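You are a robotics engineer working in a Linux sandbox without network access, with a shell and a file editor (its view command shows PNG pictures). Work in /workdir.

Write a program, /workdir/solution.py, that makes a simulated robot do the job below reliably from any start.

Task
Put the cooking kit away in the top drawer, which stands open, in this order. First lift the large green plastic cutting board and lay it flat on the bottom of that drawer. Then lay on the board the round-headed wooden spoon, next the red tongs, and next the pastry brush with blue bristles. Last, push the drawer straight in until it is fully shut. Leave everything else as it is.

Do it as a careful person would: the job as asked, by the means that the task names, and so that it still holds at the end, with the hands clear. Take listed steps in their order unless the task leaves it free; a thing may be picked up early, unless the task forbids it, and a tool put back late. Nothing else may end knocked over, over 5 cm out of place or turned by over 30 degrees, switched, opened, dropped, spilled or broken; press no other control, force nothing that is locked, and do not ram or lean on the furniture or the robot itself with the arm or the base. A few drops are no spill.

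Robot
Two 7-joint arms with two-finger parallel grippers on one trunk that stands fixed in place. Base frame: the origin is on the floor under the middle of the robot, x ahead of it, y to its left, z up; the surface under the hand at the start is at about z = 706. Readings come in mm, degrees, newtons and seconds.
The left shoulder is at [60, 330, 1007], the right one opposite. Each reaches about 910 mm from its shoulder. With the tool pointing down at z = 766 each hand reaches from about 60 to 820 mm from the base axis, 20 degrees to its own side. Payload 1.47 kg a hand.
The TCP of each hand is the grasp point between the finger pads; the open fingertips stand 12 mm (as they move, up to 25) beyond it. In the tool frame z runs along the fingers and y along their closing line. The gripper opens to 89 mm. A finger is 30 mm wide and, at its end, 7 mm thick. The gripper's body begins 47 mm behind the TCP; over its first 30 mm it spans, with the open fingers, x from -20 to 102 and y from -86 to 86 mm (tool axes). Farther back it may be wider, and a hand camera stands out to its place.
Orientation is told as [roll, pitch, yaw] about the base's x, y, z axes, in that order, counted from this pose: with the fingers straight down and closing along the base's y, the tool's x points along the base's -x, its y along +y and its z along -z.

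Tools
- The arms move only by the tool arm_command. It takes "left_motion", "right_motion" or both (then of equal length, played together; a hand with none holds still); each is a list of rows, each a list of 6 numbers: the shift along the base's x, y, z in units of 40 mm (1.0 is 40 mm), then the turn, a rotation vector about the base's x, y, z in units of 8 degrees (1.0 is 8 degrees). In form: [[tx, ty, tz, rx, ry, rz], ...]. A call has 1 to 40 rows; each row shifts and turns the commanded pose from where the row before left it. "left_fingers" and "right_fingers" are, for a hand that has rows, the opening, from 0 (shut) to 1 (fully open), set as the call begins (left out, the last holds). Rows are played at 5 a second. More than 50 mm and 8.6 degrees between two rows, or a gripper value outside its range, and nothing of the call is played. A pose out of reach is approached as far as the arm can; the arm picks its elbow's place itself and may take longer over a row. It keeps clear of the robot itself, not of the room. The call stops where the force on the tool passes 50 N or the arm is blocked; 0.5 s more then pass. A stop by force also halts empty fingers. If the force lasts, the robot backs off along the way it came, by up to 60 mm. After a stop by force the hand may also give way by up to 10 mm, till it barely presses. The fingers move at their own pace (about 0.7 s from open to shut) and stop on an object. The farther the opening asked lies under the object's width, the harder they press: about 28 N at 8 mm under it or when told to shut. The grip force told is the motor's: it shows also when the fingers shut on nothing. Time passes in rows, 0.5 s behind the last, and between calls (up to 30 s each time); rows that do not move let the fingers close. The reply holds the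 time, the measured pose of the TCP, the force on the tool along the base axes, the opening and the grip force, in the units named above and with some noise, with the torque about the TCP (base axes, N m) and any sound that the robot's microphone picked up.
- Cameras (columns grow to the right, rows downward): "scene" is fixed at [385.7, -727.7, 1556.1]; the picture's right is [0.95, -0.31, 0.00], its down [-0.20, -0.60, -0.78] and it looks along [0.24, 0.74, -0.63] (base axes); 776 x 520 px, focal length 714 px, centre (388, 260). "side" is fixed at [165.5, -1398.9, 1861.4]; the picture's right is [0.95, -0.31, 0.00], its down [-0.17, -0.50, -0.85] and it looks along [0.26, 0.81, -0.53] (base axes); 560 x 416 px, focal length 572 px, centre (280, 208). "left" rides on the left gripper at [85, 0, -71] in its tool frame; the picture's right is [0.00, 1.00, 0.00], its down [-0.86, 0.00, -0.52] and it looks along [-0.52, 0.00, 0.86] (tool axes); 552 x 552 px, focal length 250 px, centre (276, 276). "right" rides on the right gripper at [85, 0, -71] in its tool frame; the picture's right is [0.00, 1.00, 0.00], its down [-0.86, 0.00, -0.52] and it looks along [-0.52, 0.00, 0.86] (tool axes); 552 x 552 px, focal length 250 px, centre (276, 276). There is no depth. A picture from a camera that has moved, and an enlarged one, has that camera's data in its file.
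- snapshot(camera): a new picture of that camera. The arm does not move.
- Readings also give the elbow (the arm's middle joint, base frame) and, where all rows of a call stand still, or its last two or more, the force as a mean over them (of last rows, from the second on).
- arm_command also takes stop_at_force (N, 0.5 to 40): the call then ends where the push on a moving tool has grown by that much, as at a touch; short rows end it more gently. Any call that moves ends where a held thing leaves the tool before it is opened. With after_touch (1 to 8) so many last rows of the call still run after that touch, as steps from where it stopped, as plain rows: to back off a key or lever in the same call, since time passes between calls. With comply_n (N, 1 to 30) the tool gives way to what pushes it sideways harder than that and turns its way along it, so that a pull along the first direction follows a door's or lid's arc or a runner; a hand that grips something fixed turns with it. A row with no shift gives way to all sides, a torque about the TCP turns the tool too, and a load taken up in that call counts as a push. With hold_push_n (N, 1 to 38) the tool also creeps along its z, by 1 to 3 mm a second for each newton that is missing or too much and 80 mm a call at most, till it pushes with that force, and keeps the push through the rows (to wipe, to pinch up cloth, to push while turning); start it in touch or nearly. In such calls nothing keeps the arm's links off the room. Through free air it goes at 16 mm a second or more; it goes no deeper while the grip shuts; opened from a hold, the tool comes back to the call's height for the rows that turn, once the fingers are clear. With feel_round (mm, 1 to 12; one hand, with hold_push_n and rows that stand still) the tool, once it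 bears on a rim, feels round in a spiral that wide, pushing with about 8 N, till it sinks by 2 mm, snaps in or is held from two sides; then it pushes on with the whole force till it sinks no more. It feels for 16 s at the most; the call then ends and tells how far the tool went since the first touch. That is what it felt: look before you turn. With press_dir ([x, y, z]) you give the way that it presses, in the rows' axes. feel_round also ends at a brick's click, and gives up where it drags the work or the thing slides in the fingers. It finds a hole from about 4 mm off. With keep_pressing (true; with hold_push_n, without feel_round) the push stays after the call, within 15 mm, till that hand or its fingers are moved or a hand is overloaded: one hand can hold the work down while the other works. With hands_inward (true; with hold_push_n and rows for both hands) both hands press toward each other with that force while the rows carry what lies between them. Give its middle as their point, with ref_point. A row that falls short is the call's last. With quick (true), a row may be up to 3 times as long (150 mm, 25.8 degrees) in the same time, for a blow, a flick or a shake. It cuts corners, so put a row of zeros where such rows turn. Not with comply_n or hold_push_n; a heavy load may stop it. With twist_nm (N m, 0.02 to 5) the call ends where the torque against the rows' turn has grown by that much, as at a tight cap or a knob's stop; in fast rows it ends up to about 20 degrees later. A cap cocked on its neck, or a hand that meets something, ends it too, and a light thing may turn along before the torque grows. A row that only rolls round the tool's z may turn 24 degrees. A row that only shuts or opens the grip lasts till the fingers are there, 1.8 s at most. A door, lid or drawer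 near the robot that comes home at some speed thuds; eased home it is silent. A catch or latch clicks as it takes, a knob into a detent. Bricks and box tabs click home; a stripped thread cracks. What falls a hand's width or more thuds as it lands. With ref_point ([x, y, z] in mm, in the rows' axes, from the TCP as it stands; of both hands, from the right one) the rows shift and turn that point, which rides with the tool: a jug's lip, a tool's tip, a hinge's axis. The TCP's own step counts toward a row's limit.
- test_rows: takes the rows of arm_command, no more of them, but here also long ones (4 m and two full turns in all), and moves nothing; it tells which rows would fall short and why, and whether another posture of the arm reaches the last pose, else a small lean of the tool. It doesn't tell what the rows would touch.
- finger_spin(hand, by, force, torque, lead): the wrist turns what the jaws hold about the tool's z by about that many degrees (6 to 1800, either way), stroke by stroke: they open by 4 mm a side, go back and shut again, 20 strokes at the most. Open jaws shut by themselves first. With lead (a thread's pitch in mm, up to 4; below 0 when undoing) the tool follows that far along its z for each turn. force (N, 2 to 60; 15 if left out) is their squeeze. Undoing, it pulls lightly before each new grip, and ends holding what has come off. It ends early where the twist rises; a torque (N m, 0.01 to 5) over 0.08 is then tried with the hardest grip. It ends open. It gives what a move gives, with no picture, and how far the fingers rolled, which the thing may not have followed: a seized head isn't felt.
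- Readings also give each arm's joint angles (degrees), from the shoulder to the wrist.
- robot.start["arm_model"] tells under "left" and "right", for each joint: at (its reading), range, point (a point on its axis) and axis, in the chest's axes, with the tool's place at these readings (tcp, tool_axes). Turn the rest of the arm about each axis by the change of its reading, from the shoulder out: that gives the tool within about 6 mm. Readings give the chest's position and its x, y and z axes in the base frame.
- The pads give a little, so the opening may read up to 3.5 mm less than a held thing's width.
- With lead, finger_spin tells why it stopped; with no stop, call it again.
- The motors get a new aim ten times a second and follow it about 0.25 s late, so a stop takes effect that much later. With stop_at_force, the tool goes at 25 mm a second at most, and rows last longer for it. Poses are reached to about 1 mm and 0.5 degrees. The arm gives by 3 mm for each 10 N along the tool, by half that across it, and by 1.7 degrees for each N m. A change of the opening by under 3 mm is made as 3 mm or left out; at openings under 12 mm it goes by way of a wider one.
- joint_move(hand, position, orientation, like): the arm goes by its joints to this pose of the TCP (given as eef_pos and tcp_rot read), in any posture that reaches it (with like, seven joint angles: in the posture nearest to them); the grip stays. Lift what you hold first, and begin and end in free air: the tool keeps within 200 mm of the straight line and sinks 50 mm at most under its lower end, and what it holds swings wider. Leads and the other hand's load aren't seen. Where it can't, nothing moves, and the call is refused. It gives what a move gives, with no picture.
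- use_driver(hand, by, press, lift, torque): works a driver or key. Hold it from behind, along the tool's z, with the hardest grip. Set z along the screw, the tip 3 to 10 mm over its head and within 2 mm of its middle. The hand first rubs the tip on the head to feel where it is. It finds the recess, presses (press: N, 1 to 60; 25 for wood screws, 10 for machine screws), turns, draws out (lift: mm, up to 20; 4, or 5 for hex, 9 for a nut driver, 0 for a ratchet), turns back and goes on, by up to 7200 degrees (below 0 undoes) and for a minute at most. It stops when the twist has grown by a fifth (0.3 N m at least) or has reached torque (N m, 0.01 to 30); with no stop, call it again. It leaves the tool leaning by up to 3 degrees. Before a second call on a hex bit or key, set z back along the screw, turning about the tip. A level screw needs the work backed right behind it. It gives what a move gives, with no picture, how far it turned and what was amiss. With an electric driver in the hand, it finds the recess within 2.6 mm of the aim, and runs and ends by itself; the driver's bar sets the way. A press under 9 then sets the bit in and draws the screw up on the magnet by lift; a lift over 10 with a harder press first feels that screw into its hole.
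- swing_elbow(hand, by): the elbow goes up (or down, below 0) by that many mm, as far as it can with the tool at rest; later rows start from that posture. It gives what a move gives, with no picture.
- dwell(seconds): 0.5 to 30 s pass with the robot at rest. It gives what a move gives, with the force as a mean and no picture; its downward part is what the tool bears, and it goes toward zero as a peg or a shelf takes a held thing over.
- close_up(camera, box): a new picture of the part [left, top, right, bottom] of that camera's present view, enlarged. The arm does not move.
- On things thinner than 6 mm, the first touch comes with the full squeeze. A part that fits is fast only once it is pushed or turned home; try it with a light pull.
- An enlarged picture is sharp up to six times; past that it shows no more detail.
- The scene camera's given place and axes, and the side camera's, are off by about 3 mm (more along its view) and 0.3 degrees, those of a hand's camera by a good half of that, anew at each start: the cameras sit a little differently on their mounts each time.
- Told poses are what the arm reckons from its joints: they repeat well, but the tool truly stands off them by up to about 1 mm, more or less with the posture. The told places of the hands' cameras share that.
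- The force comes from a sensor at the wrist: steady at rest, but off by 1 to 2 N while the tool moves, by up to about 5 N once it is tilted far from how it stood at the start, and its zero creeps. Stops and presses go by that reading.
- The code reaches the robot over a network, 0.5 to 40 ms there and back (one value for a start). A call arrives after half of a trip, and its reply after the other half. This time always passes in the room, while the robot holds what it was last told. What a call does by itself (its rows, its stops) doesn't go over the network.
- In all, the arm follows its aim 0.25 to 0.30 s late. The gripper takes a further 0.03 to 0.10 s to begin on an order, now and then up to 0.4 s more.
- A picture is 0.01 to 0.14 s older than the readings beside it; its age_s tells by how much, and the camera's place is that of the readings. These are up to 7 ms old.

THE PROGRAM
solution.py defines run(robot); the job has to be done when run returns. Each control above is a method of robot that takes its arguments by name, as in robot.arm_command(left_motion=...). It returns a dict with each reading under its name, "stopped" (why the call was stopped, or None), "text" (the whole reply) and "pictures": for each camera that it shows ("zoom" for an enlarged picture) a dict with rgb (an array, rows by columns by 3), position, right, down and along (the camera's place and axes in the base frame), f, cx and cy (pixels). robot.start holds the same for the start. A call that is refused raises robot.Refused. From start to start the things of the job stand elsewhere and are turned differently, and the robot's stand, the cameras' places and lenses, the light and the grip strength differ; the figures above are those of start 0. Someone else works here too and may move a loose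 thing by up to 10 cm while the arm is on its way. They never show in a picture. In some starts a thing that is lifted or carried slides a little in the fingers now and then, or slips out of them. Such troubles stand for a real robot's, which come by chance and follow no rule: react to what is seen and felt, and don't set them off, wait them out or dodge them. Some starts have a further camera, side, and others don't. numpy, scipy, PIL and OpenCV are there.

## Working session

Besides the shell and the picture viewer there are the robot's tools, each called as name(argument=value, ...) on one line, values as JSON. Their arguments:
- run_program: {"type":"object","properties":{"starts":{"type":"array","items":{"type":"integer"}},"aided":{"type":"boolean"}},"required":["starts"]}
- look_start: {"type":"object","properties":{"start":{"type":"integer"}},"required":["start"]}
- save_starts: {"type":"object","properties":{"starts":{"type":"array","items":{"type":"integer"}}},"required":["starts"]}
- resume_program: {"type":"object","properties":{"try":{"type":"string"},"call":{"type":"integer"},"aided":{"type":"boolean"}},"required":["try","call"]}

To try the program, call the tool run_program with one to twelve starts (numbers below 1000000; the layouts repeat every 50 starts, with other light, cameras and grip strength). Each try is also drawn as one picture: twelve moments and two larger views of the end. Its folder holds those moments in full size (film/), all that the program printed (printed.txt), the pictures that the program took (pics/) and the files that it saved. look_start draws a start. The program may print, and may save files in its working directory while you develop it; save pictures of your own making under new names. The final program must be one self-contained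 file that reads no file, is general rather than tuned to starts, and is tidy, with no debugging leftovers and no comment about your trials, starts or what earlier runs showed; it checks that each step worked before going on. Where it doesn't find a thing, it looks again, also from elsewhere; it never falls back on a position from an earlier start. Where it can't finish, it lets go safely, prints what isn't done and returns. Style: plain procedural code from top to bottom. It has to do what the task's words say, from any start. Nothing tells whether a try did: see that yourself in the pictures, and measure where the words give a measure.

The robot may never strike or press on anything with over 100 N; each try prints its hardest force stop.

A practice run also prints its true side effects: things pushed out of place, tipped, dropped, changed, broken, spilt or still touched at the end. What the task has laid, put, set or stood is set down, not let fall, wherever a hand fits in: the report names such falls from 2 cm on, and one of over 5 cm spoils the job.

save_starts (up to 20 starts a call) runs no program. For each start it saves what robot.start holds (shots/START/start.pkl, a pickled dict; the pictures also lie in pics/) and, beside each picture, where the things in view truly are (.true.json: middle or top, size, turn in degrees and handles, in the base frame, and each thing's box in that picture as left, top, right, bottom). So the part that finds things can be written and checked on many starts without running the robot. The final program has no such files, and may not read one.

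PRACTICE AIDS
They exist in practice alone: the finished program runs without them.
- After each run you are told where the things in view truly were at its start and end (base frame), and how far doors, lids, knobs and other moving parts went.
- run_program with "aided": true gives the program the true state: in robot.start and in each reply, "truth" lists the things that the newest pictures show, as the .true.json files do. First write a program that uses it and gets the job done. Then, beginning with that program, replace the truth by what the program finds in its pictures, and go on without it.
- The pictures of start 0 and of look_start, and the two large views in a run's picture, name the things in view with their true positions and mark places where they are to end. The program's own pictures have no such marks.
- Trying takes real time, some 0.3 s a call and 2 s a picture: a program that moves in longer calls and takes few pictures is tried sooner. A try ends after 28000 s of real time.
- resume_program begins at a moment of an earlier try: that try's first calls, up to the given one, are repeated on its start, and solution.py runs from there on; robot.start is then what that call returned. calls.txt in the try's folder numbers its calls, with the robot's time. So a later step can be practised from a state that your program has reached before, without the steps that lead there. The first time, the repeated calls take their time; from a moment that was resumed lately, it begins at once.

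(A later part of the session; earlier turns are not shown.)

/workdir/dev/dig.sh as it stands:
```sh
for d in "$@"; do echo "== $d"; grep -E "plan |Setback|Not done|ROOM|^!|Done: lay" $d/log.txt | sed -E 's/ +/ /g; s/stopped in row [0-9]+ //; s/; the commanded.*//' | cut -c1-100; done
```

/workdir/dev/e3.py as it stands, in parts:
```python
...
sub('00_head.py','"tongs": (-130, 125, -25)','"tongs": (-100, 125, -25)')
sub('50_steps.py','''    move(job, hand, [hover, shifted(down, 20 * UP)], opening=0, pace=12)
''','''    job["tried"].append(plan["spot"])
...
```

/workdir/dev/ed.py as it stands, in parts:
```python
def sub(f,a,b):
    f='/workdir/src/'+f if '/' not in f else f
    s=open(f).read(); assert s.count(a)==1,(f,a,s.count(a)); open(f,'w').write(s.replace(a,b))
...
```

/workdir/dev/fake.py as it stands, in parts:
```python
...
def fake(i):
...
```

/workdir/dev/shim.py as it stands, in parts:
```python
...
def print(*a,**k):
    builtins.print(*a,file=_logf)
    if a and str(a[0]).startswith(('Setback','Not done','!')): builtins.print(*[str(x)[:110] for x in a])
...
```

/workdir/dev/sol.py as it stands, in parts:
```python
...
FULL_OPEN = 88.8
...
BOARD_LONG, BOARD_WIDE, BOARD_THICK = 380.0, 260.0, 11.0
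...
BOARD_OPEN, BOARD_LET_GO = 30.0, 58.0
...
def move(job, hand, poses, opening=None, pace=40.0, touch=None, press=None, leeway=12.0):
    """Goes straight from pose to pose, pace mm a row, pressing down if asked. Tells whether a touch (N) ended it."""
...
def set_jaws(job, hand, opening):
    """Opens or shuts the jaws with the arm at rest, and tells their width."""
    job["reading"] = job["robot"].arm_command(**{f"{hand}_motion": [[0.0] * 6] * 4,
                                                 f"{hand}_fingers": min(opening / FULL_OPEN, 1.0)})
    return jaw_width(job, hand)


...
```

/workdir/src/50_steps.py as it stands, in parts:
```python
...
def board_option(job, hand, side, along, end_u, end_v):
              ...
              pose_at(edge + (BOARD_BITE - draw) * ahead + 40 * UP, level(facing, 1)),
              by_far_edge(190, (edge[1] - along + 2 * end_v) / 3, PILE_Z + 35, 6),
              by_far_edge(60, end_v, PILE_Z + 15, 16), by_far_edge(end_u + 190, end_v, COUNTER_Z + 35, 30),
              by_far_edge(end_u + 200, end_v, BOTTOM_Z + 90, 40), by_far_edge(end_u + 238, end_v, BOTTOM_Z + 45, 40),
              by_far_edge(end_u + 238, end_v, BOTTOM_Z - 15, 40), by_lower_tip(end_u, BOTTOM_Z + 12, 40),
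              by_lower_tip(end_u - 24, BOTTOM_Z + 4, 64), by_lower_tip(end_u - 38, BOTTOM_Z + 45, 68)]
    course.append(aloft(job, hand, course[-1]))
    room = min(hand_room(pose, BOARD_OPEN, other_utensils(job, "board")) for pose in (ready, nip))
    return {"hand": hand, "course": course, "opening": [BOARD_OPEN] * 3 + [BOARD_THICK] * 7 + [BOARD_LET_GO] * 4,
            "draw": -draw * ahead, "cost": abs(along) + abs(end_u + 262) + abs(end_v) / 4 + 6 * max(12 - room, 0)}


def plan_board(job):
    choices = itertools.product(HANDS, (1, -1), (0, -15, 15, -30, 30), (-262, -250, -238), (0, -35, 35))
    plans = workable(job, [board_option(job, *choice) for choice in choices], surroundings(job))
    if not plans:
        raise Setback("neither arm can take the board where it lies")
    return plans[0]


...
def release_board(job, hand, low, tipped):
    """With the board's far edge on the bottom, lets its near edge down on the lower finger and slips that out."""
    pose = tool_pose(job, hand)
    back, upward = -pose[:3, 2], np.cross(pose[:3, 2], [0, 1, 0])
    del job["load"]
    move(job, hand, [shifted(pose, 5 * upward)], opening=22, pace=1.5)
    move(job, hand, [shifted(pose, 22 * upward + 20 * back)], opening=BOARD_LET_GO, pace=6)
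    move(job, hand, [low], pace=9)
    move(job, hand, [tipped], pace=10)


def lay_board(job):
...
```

```bash
cd /workdir; for s in 104 112; do grep -B5 -A12 "Setback.*held thing left" runs/051_start$s/log.txt | sed 's/ q \[.*\]  */ /' | cut -c1-150; echo ======; done; sh dev/dig.sh runs/051_start112 | cut -c1-120
```

```text
  [27] 51s arm l [-187.8  -64.7  850.4] t50 y1 F [-0.9  0.2 -3.9] w 22.5 2.2 
  [28] 53s arm l [-192.3  -65.6  877.8] t51 y1 F [-1.3  0.2 -3.6] w 59.2 1.6 
  [29] 56s arm l [-255.3  -65.6  759. ] t50 y1 F [ 0.  -0.3 -3.8] w 58.8 1.1 
  [30] 60s arm l [-260.1  -65.2  752. ] t31 y2 F [0.8 0.9 7. ] w 59.2 17.0 
  [31] 62s arm l [-279.6  -64.4  843.1] t17 y3 F [ 0.2 -0.2  0.6] w 58.0 0.1 stopped in row 6 (left hand): the held thing left the tool; the commanded
Setback: stopped in row 6 (left hand): the held thing left the tool; the commanded pose is now the measured one.
  [32] 64s arm l [-279.3  -64.6  901.6] t17 y3 F [ 0.1 -0.1  0.5] w 58.0 0.1 
  [33] 66s arm l [-279.9  -64.2 1059.3] t17 y3 F [ 0.2 -0.3  0.6] w 58.0 0.0 
      see board [-174.9  -31.6  705.5   90.3    0. ] 0.97 err [-1.1  1.8] 0.2 true [-176.7  -32.7  711. ] tilt 0 z [705.0, 716.0] @35
      see spoon [220.  -64.9 850.   13.4   0. ] 1.0 err [5.2 1.8] 0.3 true [215.4 -67.8 858. ] tilt 0 z [850.0, 866.0] @35
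      see tongs [ 146.4 -187.7  850.     0.1    0. ] 0.88 err [1.7 1.3] -0.0 true [ 154.6 -175.   865. ] tilt 0 z [850.0, 880.0] @35
      see brush [  78.1 -324.7  850.  -175.2    0. ] 0.96 err [ 4.6 -1.8] -0.3 true [  82.9 -326.1  856. ] tilt 0 z [850.0, 861.0] @35
  [36] 71s joi l [-262.1  -24.1 1060.7] t30 y-16 F [-0.4 -0.2  0.9] w 58.0 0.0 
  [37] 73s arm l [-262.1  -24.1 1060.7] t30 y-16 F [-0.3 -0.4  0.9] w 88.8 0.0 
      see board [-172.   -35.5  705.5   89.9    0. ] 0.96 err [2.9 4.7] -0.2 true [-176.7  -32.7  711. ] tilt 0 z [705.0, 716.0] @39
      see spoon [220.1 -65.5 850.   14.3   0. ] 0.94 err [5.2 1.1] 1.1 true [215.4 -67.8 858. ] tilt 0 z [850.0, 866.0] @39
      see tongs [ 146.4 -188.1  850.     0.5    0. ] 0.87 err [1.8 0.9] 0.3 true [ 154.6 -175.   865. ] tilt 0 z [850.0, 880.0] @39
      see brush [  83.4 -326.5  850.  -173.     0. ] 0.77 err [-0.5  0.5] 1.9 true [  82.9 -326.1  856. ] tilt 0 z [850.0, 861.0] @39
======
  [46] 98s arm r [216.8 -48.2 875. ] t30 y4 F [-0.4 -0.3  0.9] w 62.9 0.2 stopped in row 7 (right hand): the force on the tool changed by as much as w
  [47] 99s arm r [216.4 -49.3 879.5] t30 y3 F [-0.2 -0.  -0.4] w 62.9 0.0 
      see spoon [ 300.6  -43.7  850.  -176.     0. ] 0.82 err [1.4 0.1] 0.7 true [302.  -43.5 858. ] tilt 0 z [850.0, 866.0] @50
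  [51] 102s arm r [216.4 -49.3 879.7] t30 y3 F [-0.3 -0.3 -0.2] w 43.9 23.7 
  [52] 103s arm r [216.5 -47.8 895.2] t30 y3 F [-0.1  0.2  0.3] w 0.0 13.5 stopped in row 2 (right hand): the held thing left the tool; the commanded 
Setback: stopped in row 2 (right hand): the held thing left the tool; the commanded pose is now the measured one.
  [53] 104s arm r [216.6 -48.1 895.2] t30 y3 F [ 0.  -0.1 -0.2] w 0.0 19.1 
  [54] 106s arm r [216.6 -48.  895.2] t30 y3 F [-0.1 -0.  -0.3] w 63.2 0.0 
  [55] 108s arm r [215.2 -50.  943.6] t30 y3 F [-0.3 -0.5 -0.2] w 63.2 0.0 
  [56] 110s arm r [  86.4  -53.  1060.1] t30 y3 F [-0.   0.1 -0.1] w 63.2 0.0 
  [57] 112s joi r [-341.  -141.  1237.1] t35 y10 F [0.2 0.1 0. ] w 63.2 0.0 
  [58] 114s arm r [-340.2 -141.2 1237.1] t35 y10 F [-0.2 -0.2  0. ] w 88.9 0.1 
      see board [-134.     0.5  705.5   89.2    0. ] 0.96 err [-2.1 -0.9] -0.1 true [-133.2   -1.6  711. ] tilt 0 z [705.0, 716.0] @62
      see spoon [ 283.9  -43.4  850.  -176.5    0. ] 0.98 err [3.2 1.6] -0.8 true [287.  -41.6 858. ] tilt 0 z [850.0, 866.0] @62
      see tongs [ 139.5 -189.3  850.     0.2    0. ] 0.87 err [-5.3 -0. ] -0.1 true [ 154.7 -175.2  865. ] tilt 0 z [850.0, 880.0] @62
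      see brush [ 119.2 -248.5  850.     0.2    0. ] 0.96 err [-0.8  0.9] -0.1 true [ 120.  -249.4  857. ] tilt 4 z [849.0, 864.0] @62
   plan carry spoon 9.0 ('right', 'spoon', 40, 40, '[-82.1  -0.2 716.5 -90.8]', 62)
  [63] 127s joi r [  96.3  -51.6 1060.2] t40 y3 F [-0.4 -0.3  0.2] w 88.9 0.1 
--
      see spoon [ 282.8  -40.8  850.  -175.8    0. ] 0.72 err [ 4.2 -1.1] -0.0 true [287.  -41.6 858. ] tilt 0 z [850.0, 866.0] @73
  [74] 146s arm r [236.2 -44.  879.5] t40 y4 F [ 0.  -0.1  0.4] w 10.9 23.6 
  [75] 147s arm r [236.3 -43.7 893.8] t40 y4 F [-0.1 -0.2 -0.4] w 10.9 23.9 
  [76] 151s arm r [-217.9  -44.2  896.1] t40 y4 F [-0.1 -0.1 -0.6] w 10.9 24.0 
  [77] 155s arm r [-77.  -50.2 790.1] t40 y88 F [-0.2 -0.1  0.3] w 0.0 19.4 stopped in row 18 (right hand): the held thing left the tool; the commande
Setback: stopped in row 18 (right hand): the held thing left the tool; the commanded pose is now the measured one.
  [78] 157s arm r [-76.8 -50.3 790.2] t40 y88 F [-0.2 -0.1  0.4] w 0.0 19.3 
  [79] 158s arm r [-76.8 -50.3 790.2] t40 y88 F [-0.2 -0.1  0.5] w 28.1 0.2 
  [80] 160s arm r [-76.9 -50.7 874.7] t40 y88 F [ 0.2 -0.5  0.3] w 28.1 0.1 
  [81] 162s arm r [-139.2  -35.  1060.6] t40 y88 F [ 0.2 -0.2  0.1] w 28.1 0.0 
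  [82] 164s joi r [-340.2 -141.3 1236.9] t35 y10 F [-0.1 -0.2  0.6] w 28.1 0.1 
  [83] 166s arm r [-340.1 -141.4 1237. ] t35 y10 F [-0.2 -0.   0. ] w 88.9 0.1 
      see board [-133.4    0.9  705.5   89.2    0. ] 0.98 err [-2.5 -0.2] -0.1 true [-133.2   -1.6  711. ] tilt 0 z [705.0, 716.0] @87
      see spoon [ -91.5   -6.3  716.5 -101.1    0. ] 1.0 err [ 0.3 -2.3] -0.4 true [-89.2  -6.4 724. ] tilt 13 z [711.0, 737.0] @87
      see tongs [ 141.2 -189.3  850.     0.2    0. ] 0.89 err [-3.5 -0. ] -0.1 true [ 154.7 -175.2  865. ] tilt 0 z [850.0, 880.0] @87
      see brush [ 119.7 -248.4  850.     0.1    0. ] 0.96 err [-0.3  1. ] -0.2 true [ 120.  -249.4  857. ] tilt 4 z [849.0, 864.0] @87
   plan carry spoon 2.3 ('right', 'spoon', 40, 15, '[-81.4   0.1 716.5 -90.8]', 14)
  [88] 177s joi r [-118.5  -41.1 1060.3] t15 y80 F [-0.1 -0.3  0.3] w 88.9 0.2 
======
== runs/051_start112
ROOM err [ 1.2 -0.3] -0.28 -458.0
Done: lay the board in the drawer.
 plan carry spoon 9.4 ('right', 'spoon', 100, 30, '[-82.3 -1.9 716.5 89.3]', 66)
 plan carry spoon 2.4 ('right', 'spoon', 85, 30, '[-88.4 -6.2 716.5 88.4]', 84)
Setback: (right hand): the held thing left the tool
 plan carry spoon 9.0 ('right', 'spoon', 40, 40, '[-82.1 -0.2 716.5 -90.8]', 62)
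 plan carry spoon 5.1 ('right', 'spoon', 40, 40, '[-74.4 -5.4 716.5 -90.6]', 66)
Setback: (right hand): the held thing left the tool
 plan carry spoon 2.3 ('right', 'spoon', 40, 15, '[-81.4 0.1 716.5 -90.8]', 14)
 plan carry spoon 2.9 ('right', 'spoon', 40, 15, '[-81. -7.4 716.5 -90.5]', 14)
Done: lay the spoon on the board.
 plan carry tongs 2.3 ('right', 'tongs', -40, 15, '[-158.6 -6.2 716.5 89.2]', 16)
 plan carry tongs 0.8 ('right', 'tongs', -25, 15, '[-152.6 -0.7 716.5 88.2]', 14)
Done: lay the tongs on the board.
 plan carry brush 1.9 ('right', 'brush', -20, 15, '[-232.6 -6.8 716.5 -90.6]', 17)
 plan carry brush 0.8 ('right', 'brush', -20, 15, '[-224.4 0.3 716.5 -91.5]', 19)
Done: lay the brush on the board.
```

```bash
cd /workdir; sed -n 1,45p runs/051_start104/log.txt | grep -v "see [st]\|see br" | sed 's/ q \[.*\]  */ /' | cut -c1-150; echo; for f in runs/04[49]*/log.txt runs/05*/log.txt; do awk -v f=$f '/w 5[789]\.|w 6[01]\./ && /t(2[0-9]|3[0-9]) / && !d && seen {print f, $0; d=1} /w 2[123]\..* q/ && /t(49|50|51) /{seen=1}' $f; done | sed 's/ q \[.*\]  */ /;s/runs.//;s/.log.txt//' | cut -c1-120
```

```text
  [1] 3s joi l [ 330.1  390.  1237. ] t35 y-10 F [0.  0.4 1.7] w 88.8 0.0 
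  [2] 6s joi r [ 330.  -390.3 1236.7] t35 y10 F [0.  1.  0.9] w 88.8 0.1 
ROOM err [ 0.8 -0.4] -0.12 -436.0
Done: find the drawer.
      see board [202.5 114.5 912.   90.2   0. ] 0.91 err [-4.3  3.5] 0.1 true [199.  110.1 917. ] tilt 1 z [907.0, 926.0] @7
  [8] 15s joi l [ 109.8  112.6 1060.7] t30 y3 F [-0.2 -0.1  0.9] w 88.8 0.1 
      see board [202.9 107.3 912.  -90.1   0. ] 0.75 err [2.9 3.9] -0.3 true [199.  110.1 917. ] tilt 1 z [907.0, 926.0] @10
  [11] 21s joi l [ -37.7   77.8 1060. ] t60 y1 F [-0.5  0.5  1.1] w 88.8 0.0 
  [12] 23s arm l [  8.5  78.4 919.9] t86 y0 F [-0.4  1.1  1.3] w 29.5 0.0 
  [13] 26s arm l [ 63.7  77.2 915.3] t86 y0 F [-0.9  0.9  1.2] w 29.5 0.1 
  [14] 27s arm l [ 63.7  77.7 916.5] t90 y1 F [-1.2  1.2  1.1] w 11.2 27.6 
  [15] 28s arm l [ 63.7  77.8 916.5] t90 y1 F [-1.1  1.5  1.2] w 11.2 27.8 
  [16] 30s arm l [  7.8  77.5 917.1] t89 y0 F [0.7 1.1 0. ] w 11.2 27.4 
  [17] 32s arm l [  8.   77.8 915. ] t85 y0 F [-0.6  1.4  1. ] w 30.0 0.1 
  [18] 34s arm l [ 58.8  78.  914.2] t86 y0 F [-0.9  0.7  1.2] w 30.0 0.0 
  [19] 35s arm l [ 58.9  78.2 915.6] t90 y1 F [-0.4  1.5  1.2] w 11.2 27.5 
  [20] 37s arm l [ 59.   78.1 915.5] t90 y1 F [-0.5  1.5  1.2] w 11.2 27.5 
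      see board [150.  112.7 912.   89.    0. ] 0.79 err [-2.7  7. ] -1.1 true [143. 110. 916.] tilt 1 z [907.0, 925.0] @23
  [24] 40s arm l [ 59.1  77.3 955.5] t88 y0 F [-0.7  1.1 -9.3] w 11.2 28.0 
  [25] 47s arm l [-191.8  -64.8  891.6] t51 y0 F [-0.2  0.5 -8.5] w 11.2 27.8 
  [26] 50s arm l [-190.9  -64.9  847.5] t51 y1 F [-0.8  0.4 -7. ] w 10.8 28.0 stopped in row 12 (left hand): the force on the tool changed by as much 
  [27] 51s arm l [-187.8  -64.7  850.4] t50 y1 F [-0.9  0.2 -3.9] w 22.5 2.2 
  [28] 53s arm l [-192.3  -65.6  877.8] t51 y1 F [-1.3  0.2 -3.6] w 59.2 1.6 
  [29] 56s arm l [-255.3  -65.6  759. ] t50 y1 F [ 0.  -0.3 -3.8] w 58.8 1.1 
  [30] 60s arm l [-260.1  -65.2  752. ] t31 y2 F [0.8 0.9 7. ] w 59.2 17.0 
  [31] 62s arm l [-279.6  -64.4  843.1] t17 y3 F [ 0.2 -0.2  0.6] w 58.0 0.1 stopped in row 6 (left hand): the held thing left the tool; the commanded
Setback: stopped in row 6 (left hand): the held thing left the tool; the commanded pose is now the measured one.
  [32] 64s arm l [-279.3  -64.6  901.6] t17 y3 F [ 0.1 -0.1  0.5] w 58.0 0.1 
  [33] 66s arm l [-279.9  -64.2 1059.3] t17 y3 F [ 0.2 -0.3  0.6] w 58.0 0.0 
      see board [-174.9  -31.6  705.5   90.3    0. ] 0.97 err [-1.1  1.8] 0.2 true [-176.7  -32.7  711. ] tilt 0 z [705.0, 716.0] @35
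  [36] 71s joi l [-262.1  -24.1 1060.7] t30 y-16 F [-0.4 -0.2  0.9] w 58.0 0.0 
  [37] 73s arm l [-262.1  -24.1 1060.7] t30 y-16 F [-0.3 -0.4  0.9] w 88.8 0.0 
      see board [-172.   -35.5  705.5   89.9    0. ] 0.96 err [2.9 4.7] -0.2 true [-176.7  -32.7  711. ] tilt 0 z [705.0, 716.0] @39

044_start16   [30] 61s arm l [-264.2    1.   743. ] t26 y-2 F [ 0.  -0.1  0.3] w 58.4 0.1 
044_start18   [30] 62s arm l [-263.     1.   742.5] t26 y-2 F [-0.1 -0.   0.3] w 58.4 0.1 
044_start20   [51] 101s arm r [-263.    -0.4  743.7] t26 y1 F [-0.1  0.1 -0.4] w 57.7 0.1 
044_start22   [31] 64s arm r [-262.4   -0.8  744.3] t26 y1 F [-0.3 -0.1  0. ] w 58.0 0.0 
044_start25   [30] 59s arm l [-263.7    0.5  743.4] t26 y2 F [0.  0.1 0. ] w 57.6 0.1 
044_start29   [30] 65s arm l [-262.2    1.1  744.4] t26 y-2 F [0.  0.  0.1] w 57.8 0.1 
044_start31   [31] 62s arm r [-262.3   -0.1  745.7] t26 y2 F [-0.   0.1 -0.2] w 57.6 0.0 
044_start32   [31] 65s arm r [-263.2   -1.6  743.9] t26 y2 F [ 0.4  0.3 -0.1] w 58.4 0.1 
044_start35   [31] 63s arm r [-262.4   -0.5  744.1] t26 y2 F [0.1 0.3 0.3] w 58.5 0.0 
044_start37   [31] 69s arm r [-262.5   -0.8  743.6] t26 y1 F [-0.3 -0.1 -0.2] w 58.4 0.0 
044_start38   [30] 61s arm r [-263.1    0.7  745. ] t26 y2 F [ 0.2 -0.2  0.2] w 58.4 0.2 
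049_start11   [30] 60s arm r [-262.7    0.6  745.3] t26 y2 F [-0.1  0.5  0. ] w 58.5 0.1 
049_start16   [30] 62s arm l [-263.8    0.7  743.7] t26 y-2 F [ 0.1 -0.1  0.4] w 57.6 0.0 
049_start22   [31] 66s arm r [-263.6    1.8  746.3] t26 y1 F [-0.8  0.3  0.3] w 58.0 0.0 
049_start66   [31] 63s arm r [-262.7    0.5  745.7] t26 y2 F [-0.2  1.1  0.5] w 58.5 0.2 
049_start68   [30] 61s arm l [-263.5   -0.4  742.8] t26 y-1 F [-0.4  0.5  0.6] w 58.4 0.0 
049_start72   [31] 66s arm r [-262.2   -0.1  744.9] t26 y2 F [ 0.2  0.3 -0.2] w 57.6 0.1 
049_start85   [31] 65s arm r [-262.4   -0.1  744.3] t26 y1 F [-0.4  0.5  0.3] w 58.4 0.0 
049_start88   [30] 62s arm r [-261.7    0.1  743.6] t26 y1 F [0.2 0.2 0. ] w 58.3 0.0 
050_start53   [31] 66s arm r [-264.    -0.6  744.3] t26 y1 F [ 0.9 -0.4  0.4] w 57.5 0.1 
050_start59   [30] 61s arm l [-263.6   -0.8  744.4] t26 y-1 F [-0.5  0.6 -0.5] w 58.3 0.0 
050_start68   [30] 64s arm l [-263.4    0.8  744.2] t26 y-1 F [-0.5  0.4  0.3] w 58.4 0.0 
050_start71   [31] 62s arm r [-262.7   -1.7  744.2] t26 y2 F [ 0.6  0.1 -0.3] w 57.5 0.0 
050_start77   [30] 62s arm l [-262.8    1.4  743.5] t26 y-2 F [-0.2  0.3  0.1] w 58.0 0.0 
050_start88   [30] 61s arm r [-263.7   -0.5  744.7] t26 y2 F [ 0.2 -0.2 -0.3] w 58.3 0.0 
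051_start100   [31] 64s arm r [-264.    -1.4  742.8] t26 y1 F [-0.3  0.   0.2] w 58.3 0.0 
051_start101   [31] 68s arm r [-262.7   -1.5  743.1] t26 y1 F [ 0.3 -0.2 -0.1] w 57.7 0.1 
051_start102   [30] 63s arm l [-263.3    1.6  743. ] t26 y-2 F [-0.1  0.1  0.2] w 58.4 0.2 
051_start104   [30] 60s arm l [-260.1  -65.2  752. ] t31 y2 F [0.8 0.9 7. ] w 59.2 17.0 
051_start105   [30] 61s arm l [-261.8    0.3  744.5] t26 y1 F [-0.5 -0.2  0.1] w 57.6 0.1 
051_start106   [31] 67s arm r [-263.1    0.4  745.3] t26 y1 F [ 0.2  0.3 -0.2] w 58.5 0.2 
051_start107   [31] 66s arm l [-262.9    1.5  742.9] t26 y-1 F [-0.6  0.1  0.4] w 58.3 0.0 
051_start108   [31] 65s arm r [-263.4    0.1  744.5] t26 y2 F [ 0.2 -0.   0.2] w 58.4 0.1 
051_start110   [30] 59s arm l [-262.     0.3  743.9] t26 y1 F [-0.2  0.1  0. ] w 58.5 0.1 
051_start112   [31] 66s arm l [-263.2    0.2  744.4] t26 y-1 F [ 0.3  1.8 -0.8] w 57.7 0.0 
051_start113   [31] 65s arm l [-262.3    0.1  745.6] t26 y-1 F [-0.1  0.1  0.7] w 58.4 0.0 
051_start114   [30] 61s arm l [-262.2   -0.2  744.4] t26 y-2 F [ 0.   0.2 -0.1] w 58.3 0.0 
```

```bash
cd /workdir/dev; python3 - <<'E'
from ed import *
sub('50_steps.py','''    move(job, hand, [tipped], pace=10)
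''','''    move(job, hand, [tipped], pace=10)
    set_jaws(job, hand, FULL_OPEN)
''')
sub('50_steps.py','''    return {"hand": hand, "course": course, "opening": [BOARD_OPEN] * 3 + [BOARD_THICK] * 7 + [BOARD_LET_GO] * 4,
            "draw": -draw * ahead, "cost": abs(along) + abs(end_u + 262) + abs(end_v) / 4 + 6 * max(12 - room, 0)}''','''    openings = [BOARD_OPEN] * 3 + [BOARD_THICK] * 7 + [BOARD_LET_GO] * 2 + [FULL_OPEN] * 2
    return {"hand": hand, "course": course, "opening": openings, "draw": -draw * ahead,
            "cost": abs(along) + abs(end_u + 262) + abs(end_v) / 4 + 6 * max(12 - room, 0)}''')
E
cd ..; ./mk; cat dev/t_board.py | head -20; cd dev; cat > t_b2.py <<'E'
from fake import *
for i in range(40):
    job=fake(i)
    try: p=plan_board(job); print(i,p['hand'][0],round(p['cost']),round(p['total']),end=' | ')
    except Setback: print(i,'NONE',end=' | ')
E
OMP_NUM_THREADS=1 python3 t_b2.py
```

```text
1616 solution.py
from fake import *
for i in range(int(sys.argv[1]),40,2):
    job=fake(i)
    try: p=plan_board(job); print(i,p['hand'][0],round(p['total']),end='; ')
    except Setback: print(i,'NONE',end='; ')
0 l 0 23 | 1 r 0 23 | 2 l 0 23 | 3 l 0 23 | 4 l 39 86 | 5 l 0 23 | 6 l 0 23 | 7 l 0 23 | 8 r 0 23 | 9 l 0 23 | 10 l 0 29 | 11 r 0 23 | 12 l 0 23 | 13 l 0 23 | 14 l 0 23 | 15 l 0 23 | 16 l 0 23 | 17 l 0 23 | 18 l 0 23 | 19 l 0 23 | 20 r 0 23 | 21 r 0 23 | 22 r 0 23 | 23 r 0 23 | 24 l 0 23 | 25 l 0 28 | 26 l 0 23 | 27 r 0 23 | 28 l 0 23 | 29 l 0 23 | 30 r 0 23 | 31 r 0 23 | 32 r 0 23 | 33 r 0 23 | 34 l 0 29 | 35 r 0 23 | 36 l 0 28 | 37 r 0 23 | 38 r 0 23 | 39 l 0 23 | 
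```

run_program(starts=[104,115,117,119,123,124,126,127,128,130,133,134], aided=true)

```text
start 104: the program ran to its end; ended at 287 s after 138 calls; force stops 0; side effects: none; picture: runs/052_start104/film.png
truly, at the start (base frame, mm): plastic board middle [870.0, 360.0, 917.0], turned -90.0 degrees; top linen unit drawer inside top [513.0, 251.0, 706.0], turned -90.0 degrees; wooden spoon middle [886.0, 182.0, 858.0], turned 13.0 degrees; tongs middle [825.0, 75.0, 865.0], turned 0.0 degrees; pastry brush middle [753.0, -76.0, 856.0], turned -175.0 degrees; top linen unit drawer middle [445.0, 251.0, 725.0], slid to 450.0 (shut 0.0, open 495.0); glass tumbler middle [796.0, -168.0, 901.0], turned -90.0 degrees
truly, at the end (base frame, mm): plastic board middle [959.0, 217.0, 711.0], turned -91.0 degrees; wooden spoon middle [1018.0, 214.0, 724.0], turned 90.0 degrees; tongs middle [924.0, 230.0, 731.0], turned 90.0 degrees; pastry brush middle [868.0, 221.0, 722.0], turned -90.0 degrees; top linen unit drawer middle [895.0, 251.0, 725.0], slid to -0.0 (shut 0.0, open 495.0)
truly, parts that move: top linen unit drawer slides from 0 (shut) to 495 (open) mm: 450 at the start, -0 to 450 on the way, -0 at the end; soap dispenser pump slides from 0 (shut) to 13 (open) mm: -0 at the start, -0 to -0 on the way, -0 at the end; second linen unit drawer slides from 0 (shut) to 495 (open) mm: 0 at the start, 0 to 0 on the way, 0 at the end; third linen unit drawer slides from 0 (shut) to 495 (open) mm: 0 at the start, 0 to 0 on the way, 0 at the end
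Setback: the fingers met something above the tongs.

start 115: the program ran to its end; ended at 356 s after 177 calls; force stops 0; side effects: none; picture: runs/052_start115/film.png
truly, at the start (base frame, mm): plastic board middle [870.0, 60.0, 917.0], turned -90.0 degrees; top linen unit drawer inside top [513.0, -49.0, 706.0], turned -90.0 degrees; wooden spoon middle [883.0, -163.0, 858.0], turned -176.0 degrees; tongs middle [936.0, -257.0, 865.0], turned 179.0 degrees; pastry brush middle [834.0, -83.0, 856.0], turned 8.0 degrees; top linen unit drawer middle [445.0, -49.0, 725.0], slid to 450.0 (shut 0.0, open 495.0)
truly, at the end (base frame, mm): plastic board middle [991.0, -49.0, 711.0], turned -90.0 degrees; wooden spoon middle [1044.0, -46.0, 724.0], turned 91.0 degrees; tongs middle [949.0, -39.0, 731.0], turned 93.0 degrees; pastry brush middle [895.0, -42.0, 722.0], turned -89.0 degrees; top linen unit drawer middle [895.0, -49.0, 725.0], slid to -0.0 (shut 0.0, open 495.0)
truly, parts that move: top linen unit drawer slides from 0 (shut) to 495 (open) mm: 450 at the start, -0 to 450 on the way, -0 at the end; soap dispenser pump slides from 0 (shut) to 13 (open) mm: -0 at the start, -0 to -0 on the way, -0 at the end; second linen unit drawer slides from 0 (shut) to 495 (open) mm: 0 at the start, 0 to 0 on the way, 0 at the end; third linen unit drawer slides from 0 (shut) to 495 (open) mm: 0 at the start, 0 to 0 on the way, 0 at the end
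Setback: stopped in row 7 (right hand): the held thing left the tool; the commanded pose is now the measured o
Setback: stopped in row 18 (right hand): the held thing left the tool; the commanded pose is now the measured

start 117: the program ran to its end; ended at 428 s after 207 calls; force stops 0; side effects: none; picture: runs/052_start117/film.png
truly, at the start (base frame, mm): plastic board middle [870.0, 160.0, 917.0], turned -90.0 degrees; top linen unit drawer inside top [513.0, 51.0, 706.0], turned -90.0 degrees; wooden spoon middle [926.0, -24.0, 858.0], turned -175.0 degrees; tongs middle [825.0, -126.0, 865.0], turned 0.0 degrees; pastry brush middle [767.0, -245.0, 856.0], turned 23.0 degrees; top linen unit drawer middle [445.0, 51.0, 725.0], slid to 450.0 (shut 0.0, open 495.0)
truly, at the end (base frame, mm): plastic board middle [993.0, 53.0, 711.0], turned -90.0 degrees; wooden spoon middle [1043.0, 58.0, 724.0], turned -90.0 degrees; tongs middle [978.0, 43.0, 731.0], turned -92.0 degrees; pastry brush middle [892.0, 58.0, 722.0], turned -91.0 degrees; top linen unit drawer middle [895.0, 51.0, 725.0], slid to -0.0 (shut 0.0, open 495.0)
truly, parts that move: top linen unit drawer slides from 0 (shut) to 495 (open) mm: 450 at the start, -0 to 450 on the way, -0 at the end; soap dispenser pump slides from 0 (shut) to 13 (open) mm: -0 at the start, -0 to -0 on the way, -0 at the end; second linen unit drawer slides from 0 (shut) to 495 (open) mm: 0 at the start, 0 to 0 on the way, 0 at the end; third linen unit drawer slides from 0 (shut) to 495 (open) mm: 0 at the start, 0 to 0 on the way, 0 at the end
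Setback: the right arm has come into a posture from which it can't go on.
Setback: stopped in row 2 (right hand): the held thing left the tool; the commanded pose is now the measured o
Setback: the right arm has come into a posture from which it can't go on.

start 119: the program ran to its end; ended at 305 s after 142 calls; force stops 0; side effects: none; picture: runs/052_start119/film.png
truly, at the start (base frame, mm): plastic board middle [870.0, 60.0, 917.0], turned -90.0 degrees; top linen unit drawer inside top [513.0, -49.0, 706.0], turned -90.0 degrees; wooden spoon middle [983.0, -76.0, 858.0], turned 2.0 degrees; tongs middle [882.0, -222.0, 865.0], turned 4.0 degrees; pastry brush middle [790.0, -300.0, 857.0], turned 0.0 degrees; top linen unit drawer middle [445.0, -49.0, 725.0], slid to 450.0 (shut 0.0, open 495.0)
truly, at the end (base frame, mm): plastic board middle [987.0, -48.0, 711.0], turned -90.0 degrees; wooden spoon middle [1040.0, -46.0, 724.0], turned -90.0 degrees; tongs middle [974.0, -60.0, 731.0], turned -92.0 degrees; pastry brush middle [890.0, -41.0, 722.0], turned -90.0 degrees; top linen unit drawer middle [895.0, -49.0, 725.0], slid to -0.0 (shut 0.0, open 495.0)
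truly, parts that move: top linen unit drawer slides from 0 (shut) to 495 (open) mm: 450 at the start, -0 to 450 on the way, -0 at the end; soap dispenser pump slides from 0 (shut) to 13 (open) mm: -0 at the start, -0 to -0 on the way, -0 at the end; second linen unit drawer slides from 0 (shut) to 495 (open) mm: 0 at the start, 0 to 0 on the way, 0 at the end; third linen unit drawer slides from 0 (shut) to 495 (open) mm: 0 at the start, 0 to 0 on the way, 0 at the end

start 123: the program ran to its end; ended at 264 s after 131 calls; force stops 0; side effects: none; picture: runs/052_start123/film.png
truly, at the start (base frame, mm): plastic board middle [941.0, -290.0, 917.0], turned -135.0 degrees; top linen unit drawer inside top [611.0, -114.0, 706.0], turned -135.0 degrees; wooden spoon middle [847.0, -410.0, 858.0], turned 138.0 degrees; tongs middle [804.0, -551.0, 865.0], turned 136.0 degrees; pastry brush middle [630.0, -488.0, 857.0], turned -45.0 degrees; top linen unit drawer middle [563.0, -67.0, 725.0], slid to 450.0 (shut 0.0, open 495.0); glass tumbler middle [515.0, -611.0, 901.0], turned -135.0 degrees; glass tumbler middle [459.0, -676.0, 901.0], turned -135.0 degrees; tall white cup middle [687.0, -637.0, 909.0], turned -135.0 degrees
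truly, at the end (base frame, mm): plastic board middle [947.0, -455.0, 711.0], turned -135.0 degrees; wooden spoon middle [983.0, -492.0, 724.0], turned -135.0 degrees; tongs middle [928.0, -415.0, 731.0], turned 44.0 degrees; pastry brush middle [879.0, -382.0, 722.0], turned -134.0 degrees; top linen unit drawer middle [881.0, -385.0, 725.0], slid to -0.0 (shut 0.0, open 495.0); glass tumbler middle [515.0, -611.0, 901.0], turned -135.0 degrees
truly, parts that move: top linen unit drawer slides from 0 (shut) to 495 (open) mm: 450 at the start, -0 to 450 on the way, -0 at the end; soap dispenser pump slides from 0 (shut) to 13 (open) mm: -0 at the start, -0 to -0 on the way, -0 at the end; second linen unit drawer slides from 0 (shut) to 495 (open) mm: 0 at the start, 0 to 0 on the way, 0 at the end; third linen unit drawer slides from 0 (shut) to 495 (open) mm: 0 at the start, 0 to 0 on the way, 0 at the end

start 124: the program ran to its end; ended at 292 s after 143 calls; force stops 0; side effects: none; picture: runs/052_start124/film.png
truly, at the start (base frame, mm): plastic board middle [870.0, 60.0, 917.0], turned -90.0 degrees; top linen unit drawer inside top [513.0, -49.0, 706.0], turned -90.0 degrees; wooden spoon middle [897.0, -111.0, 858.0], turned 170.0 degrees; tongs middle [825.0, -226.0, 865.0], turned 0.0 degrees; pastry brush middle [743.0, -335.0, 856.0], turned -155.0 degrees; top linen unit drawer middle [445.0, -49.0, 725.0], slid to 450.0 (shut 0.0, open 495.0)
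truly, at the end (base frame, mm): plastic board middle [990.0, -51.0, 711.0], turned -90.0 degrees; wooden spoon middle [1046.0, -81.0, 724.0], turned 90.0 degrees; tongs middle [982.0, -66.0, 731.0], turned -91.0 degrees; pastry brush middle [895.0, -57.0, 722.0], turned 89.0 degrees; top linen unit drawer middle [895.0, -49.0, 725.0], slid to -0.0 (shut 0.0, open 495.0)
truly, parts that move: top linen unit drawer slides from 0 (shut) to 495 (open) mm: 450 at the start, -0 to 450 on the way, -0 at the end; soap dispenser pump slides from 0 (shut) to 13 (open) mm: -0 at the start, -0 to -0 on the way, -0 at the end; second linen unit drawer slides from 0 (shut) to 495 (open) mm: 0 at the start, 0 to 0 on the way, 0 at the end; third linen unit drawer slides from 0 (shut) to 495 (open) mm: 0 at the start, 0 to 0 on the way, 0 at the end
Setback: the brush turned out to lie elsewhere.

start 126: the program ran to its end; ended at 313 s after 154 calls; force stops 0; side effects: none; picture: runs/052_start126/film.png
truly, at the start (base frame, mm): plastic board middle [870.0, 160.0, 917.0], turned -90.0 degrees; top linen unit drawer inside top [513.0, 51.0, 706.0], turned -90.0 degrees; wooden spoon middle [860.0, -70.0, 858.0], turned 0.0 degrees; tongs middle [825.0, -126.0, 865.0], turned 0.0 degrees; pastry brush middle [775.0, -209.0, 857.0], turned -10.0 degrees; top linen unit drawer middle [445.0, 51.0, 725.0], slid to 450.0 (shut 0.0, open 495.0)
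truly, at the end (base frame, mm): plastic board middle [987.0, 50.0, 711.0], turned -90.0 degrees; wooden spoon middle [1039.0, 55.0, 724.0], turned 90.0 degrees; tongs middle [971.0, 43.0, 731.0], turned -91.0 degrees; pastry brush middle [888.0, 60.0, 722.0], turned -90.0 degrees; top linen unit drawer middle [895.0, 51.0, 725.0], slid to 0.0 (shut 0.0, open 495.0)
truly, parts that move: top linen unit drawer slides from 0 (shut) to 495 (open) mm: 450 at the start, -0 to 450 on the way, 0 at the end; second linen unit drawer slides from 0 (shut) to 495 (open) mm: 0 at the start, 0 to 0 on the way, 0 at the end; third linen unit drawer slides from 0 (shut) to 495 (open) mm: 0 at the start, 0 to 0 on the way, 0 at the end
Setback: stopped in row 4 (right hand): the held thing left the tool; the commanded pose is now the measured o

start 127: the program ran to its end; ended at 262 s after 128 calls; force stops 0; side effects: none; picture: runs/052_start127/film.png
truly, at the start (base frame, mm): plastic board middle [870.0, 60.0, 917.0], turned -90.0 degrees; top linen unit drawer inside top [513.0, -49.0, 706.0], turned -90.0 degrees; wooden spoon middle [860.0, -170.0, 858.0], turned 0.0 degrees; tongs middle [825.0, -226.0, 865.0], turned 0.0 degrees; pastry brush middle [799.0, -102.0, 856.0], turned -173.0 degrees; top linen unit drawer middle [445.0, -49.0, 725.0], slid to 450.0 (shut 0.0, open 495.0)
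truly, at the end (base frame, mm): plastic board middle [988.0, -45.0, 711.0], turned -90.0 degrees; wooden spoon middle [1042.0, -43.0, 724.0], turned -91.0 degrees; tongs middle [979.0, -60.0, 731.0], turned -91.0 degrees; pastry brush middle [895.0, -56.0, 722.0], turned 92.0 degrees; top linen unit drawer middle [895.0, -49.0, 725.0], slid to -0.0 (shut 0.0, open 495.0)
truly, parts that move: top linen unit drawer slides from 0 (shut) to 495 (open) mm: 450 at the start, -0 to 450 on the way, -0 at the end; soap dispenser pump slides from 0 (shut) to 13 (open) mm: -0 at the start, -0 to -0 on the way, -0 at the end; second linen unit drawer slides from 0 (shut) to 495 (open) mm: 0 at the start, 0 to 0 on the way, 0 at the end

start 128: the program ran to its end; ended at 303 s after 142 calls; force stops 0; side effects: none; picture: runs/052_start128/film.png
truly, at the start (base frame, mm): plastic board middle [870.0, 60.0, 917.0], turned -90.0 degrees; top linen unit drawer inside top [513.0, -49.0, 706.0], turned -90.0 degrees; wooden spoon middle [995.0, -102.0, 858.0], turned 8.0 degrees; tongs middle [988.0, -223.0, 865.0], turned 15.0 degrees; pastry brush middle [766.0, -352.0, 856.0], turned 162.0 degrees; top linen unit drawer middle [445.0, -49.0, 725.0], slid to 450.0 (shut 0.0, open 495.0)
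truly, at the end (base frame, mm): plastic board middle [989.0, -52.0, 711.0], turned -90.0 degrees; wooden spoon middle [1042.0, -44.0, 724.0], turned -90.0 degrees; tongs middle [961.0, -87.0, 731.0], turned -100.0 degrees; pastry brush middle [892.0, -28.0, 722.0], turned 90.0 degrees; top linen unit drawer middle [895.0, -49.0, 725.0], slid to -0.0 (shut 0.0, open 495.0)
truly, parts that move: top linen unit drawer slides from 0 (shut) to 495 (open) mm: 450 at the start, -0 to 450 on the way, -0 at the end; soap dispenser pump slides from 0 (shut) to 13 (open) mm: -0 at the start, -0 to -0 on the way, -0 at the end; second linen unit drawer slides from 0 (shut) to 495 (open) mm: 0 at the start, 0 to 0 on the way, 0 at the end; third linen unit drawer slides from 0 (shut) to 495 (open) mm: 0 at the start, 0 to 0 on the way, 0 at the end

start 130: the program ran to its end; ended at 301 s after 155 calls; force stops 0; side effects: none; picture: runs/052_start130/film.png
truly, at the start (base frame, mm): plastic board middle [941.0, -360.0, 917.0], turned -135.0 degrees; top linen unit drawer inside top [611.0, -185.0, 706.0], turned -135.0 degrees; wooden spoon middle [774.0, -476.0, 858.0], turned -48.0 degrees; tongs middle [834.0, -719.0, 865.0], turned -53.0 degrees; pastry brush middle [645.0, -517.0, 856.0], turned -31.0 degrees; top linen unit drawer middle [563.0, -137.0, 725.0], slid to 450.0 (shut 0.0, open 495.0); glass tumbler middle [515.0, -682.0, 901.0], turned -135.0 degrees; glass tumbler middle [459.0, -747.0, 901.0], turned -135.0 degrees; tall white cup middle [687.0, -707.0, 909.0], turned -135.0 degrees
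truly, at the end (base frame, mm): plastic board middle [940.0, -522.0, 711.0], turned -135.0 degrees; wooden spoon middle [979.0, -558.0, 724.0], turned -135.0 degrees; tongs middle [920.0, -489.0, 731.0], turned 44.0 degrees; pastry brush middle [871.0, -455.0, 722.0], turned 46.0 degrees; top linen unit drawer middle [881.0, -456.0, 725.0], slid to -0.0 (shut 0.0, open 495.0)
truly, parts that move: top linen unit drawer slides from 0 (shut) to 495 (open) mm: 450 at the start, -0 to 450 on the way, -0 at the end; soap dispenser pump slides from 0 (shut) to 13 (open) mm: -0 at the start, -0 to -0 on the way, -0 at the end; second linen unit drawer slides from 0 (shut) to 495 (open) mm: 0 at the start, 0 to 0 on the way, 0 at the end; third linen unit drawer slides from 0 (shut) to 495 (open) mm: 0 at the start, 0 to 0 on the way, 0 at the end; blue spray trigger turns from 0 (shut) to 20 (open) degrees: -0 at the start, -0 to -0 on the way, -0 at the end

start 133: the program ran to its end; ended at 257 s after 126 calls; force stops 0; side effects: none; picture: runs/052_start133/film.png
truly, at the start (base frame, mm): plastic board middle [941.0, -360.0, 917.0], turned -135.0 degrees; top linen unit drawer inside top [611.0, -185.0, 706.0], turned -135.0 degrees; wooden spoon middle [859.0, -577.0, 858.0], turned -44.0 degrees; tongs middle [707.0, -530.0, 865.0], turned -45.0 degrees; pastry brush middle [616.0, -535.0, 856.0], turned 137.0 degrees; top linen unit drawer middle [563.0, -137.0, 725.0], slid to 450.0 (shut 0.0, open 495.0); glass tumbler middle [515.0, -682.0, 901.0], turned -135.0 degrees; glass tumbler middle [459.0, -747.0, 901.0], turned -135.0 degrees
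truly, at the end (base frame, mm): plastic board middle [946.0, -525.0, 711.0], turned -135.0 degrees; wooden spoon middle [987.0, -566.0, 724.0], turned 45.0 degrees; tongs middle [930.0, -490.0, 731.0], turned 44.0 degrees; pastry brush middle [883.0, -454.0, 722.0], turned -137.0 degrees; top linen unit drawer middle [881.0, -456.0, 725.0], slid to -0.0 (shut 0.0, open 495.0)
truly, parts that move: top linen unit drawer slides from 0 (shut) to 495 (open) mm: 450 at the start, -0 to 450 on the way, -0 at the end; second linen unit drawer slides from 0 (shut) to 495 (open) mm: 0 at the start, 0 to 0 on the way, 0 at the end; third linen unit drawer slides from 0 (shut) to 495 (open) mm: 0 at the start, 0 to 0 on the way, 0 at the end

start 134: the program ran to its end; ended at 272 s after 129 calls; force stops 0; side effects: none; picture: runs/052_start134/film.png
truly, at the start (base frame, mm): plastic board middle [920.0, 210.0, 917.0], turned -90.0 degrees; top linen unit drawer inside top [563.0, 101.0, 706.0], turned -90.0 degrees; wooden spoon middle [889.0, 40.0, 858.0], turned -173.0 degrees; tongs middle [875.0, -75.0, 865.0], turned 0.0 degrees; pastry brush middle [799.0, -186.0, 856.0], turned -9.0 degrees; top linen unit drawer middle [495.0, 101.0, 725.0], slid to 450.0 (shut 0.0, open 495.0)
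truly, at the end (base frame, mm): plastic board middle [1041.0, 94.0, 711.0], turned -90.0 degrees; wooden spoon middle [1090.0, 91.0, 724.0], turned -90.0 degrees; tongs middle [996.0, 98.0, 731.0], turned 90.0 degrees; pastry brush middle [939.0, 97.0, 722.0], turned -90.0 degrees; top linen unit drawer middle [945.0, 101.0, 725.0], slid to -0.0 (shut 0.0, open 495.0)
truly, parts that move: top linen unit drawer slides from 0 (shut) to 495 (open) mm: 450 at the start, -0 to 450 on the way, -0 at the end; soap dispenser pump slides from 0 (shut) to 13 (open) mm: -0 at the start, -0 to -0 on the way, -0 at the end; second linen unit drawer slides from 0 (shut) to 495 (open) mm: 0 at the start, 0 to 0 on the way, 0 at the end; third linen unit drawer slides from 0 (shut) to 495 (open) mm: 0 at the start, 0 to 0 on the way, 0 at the end
```

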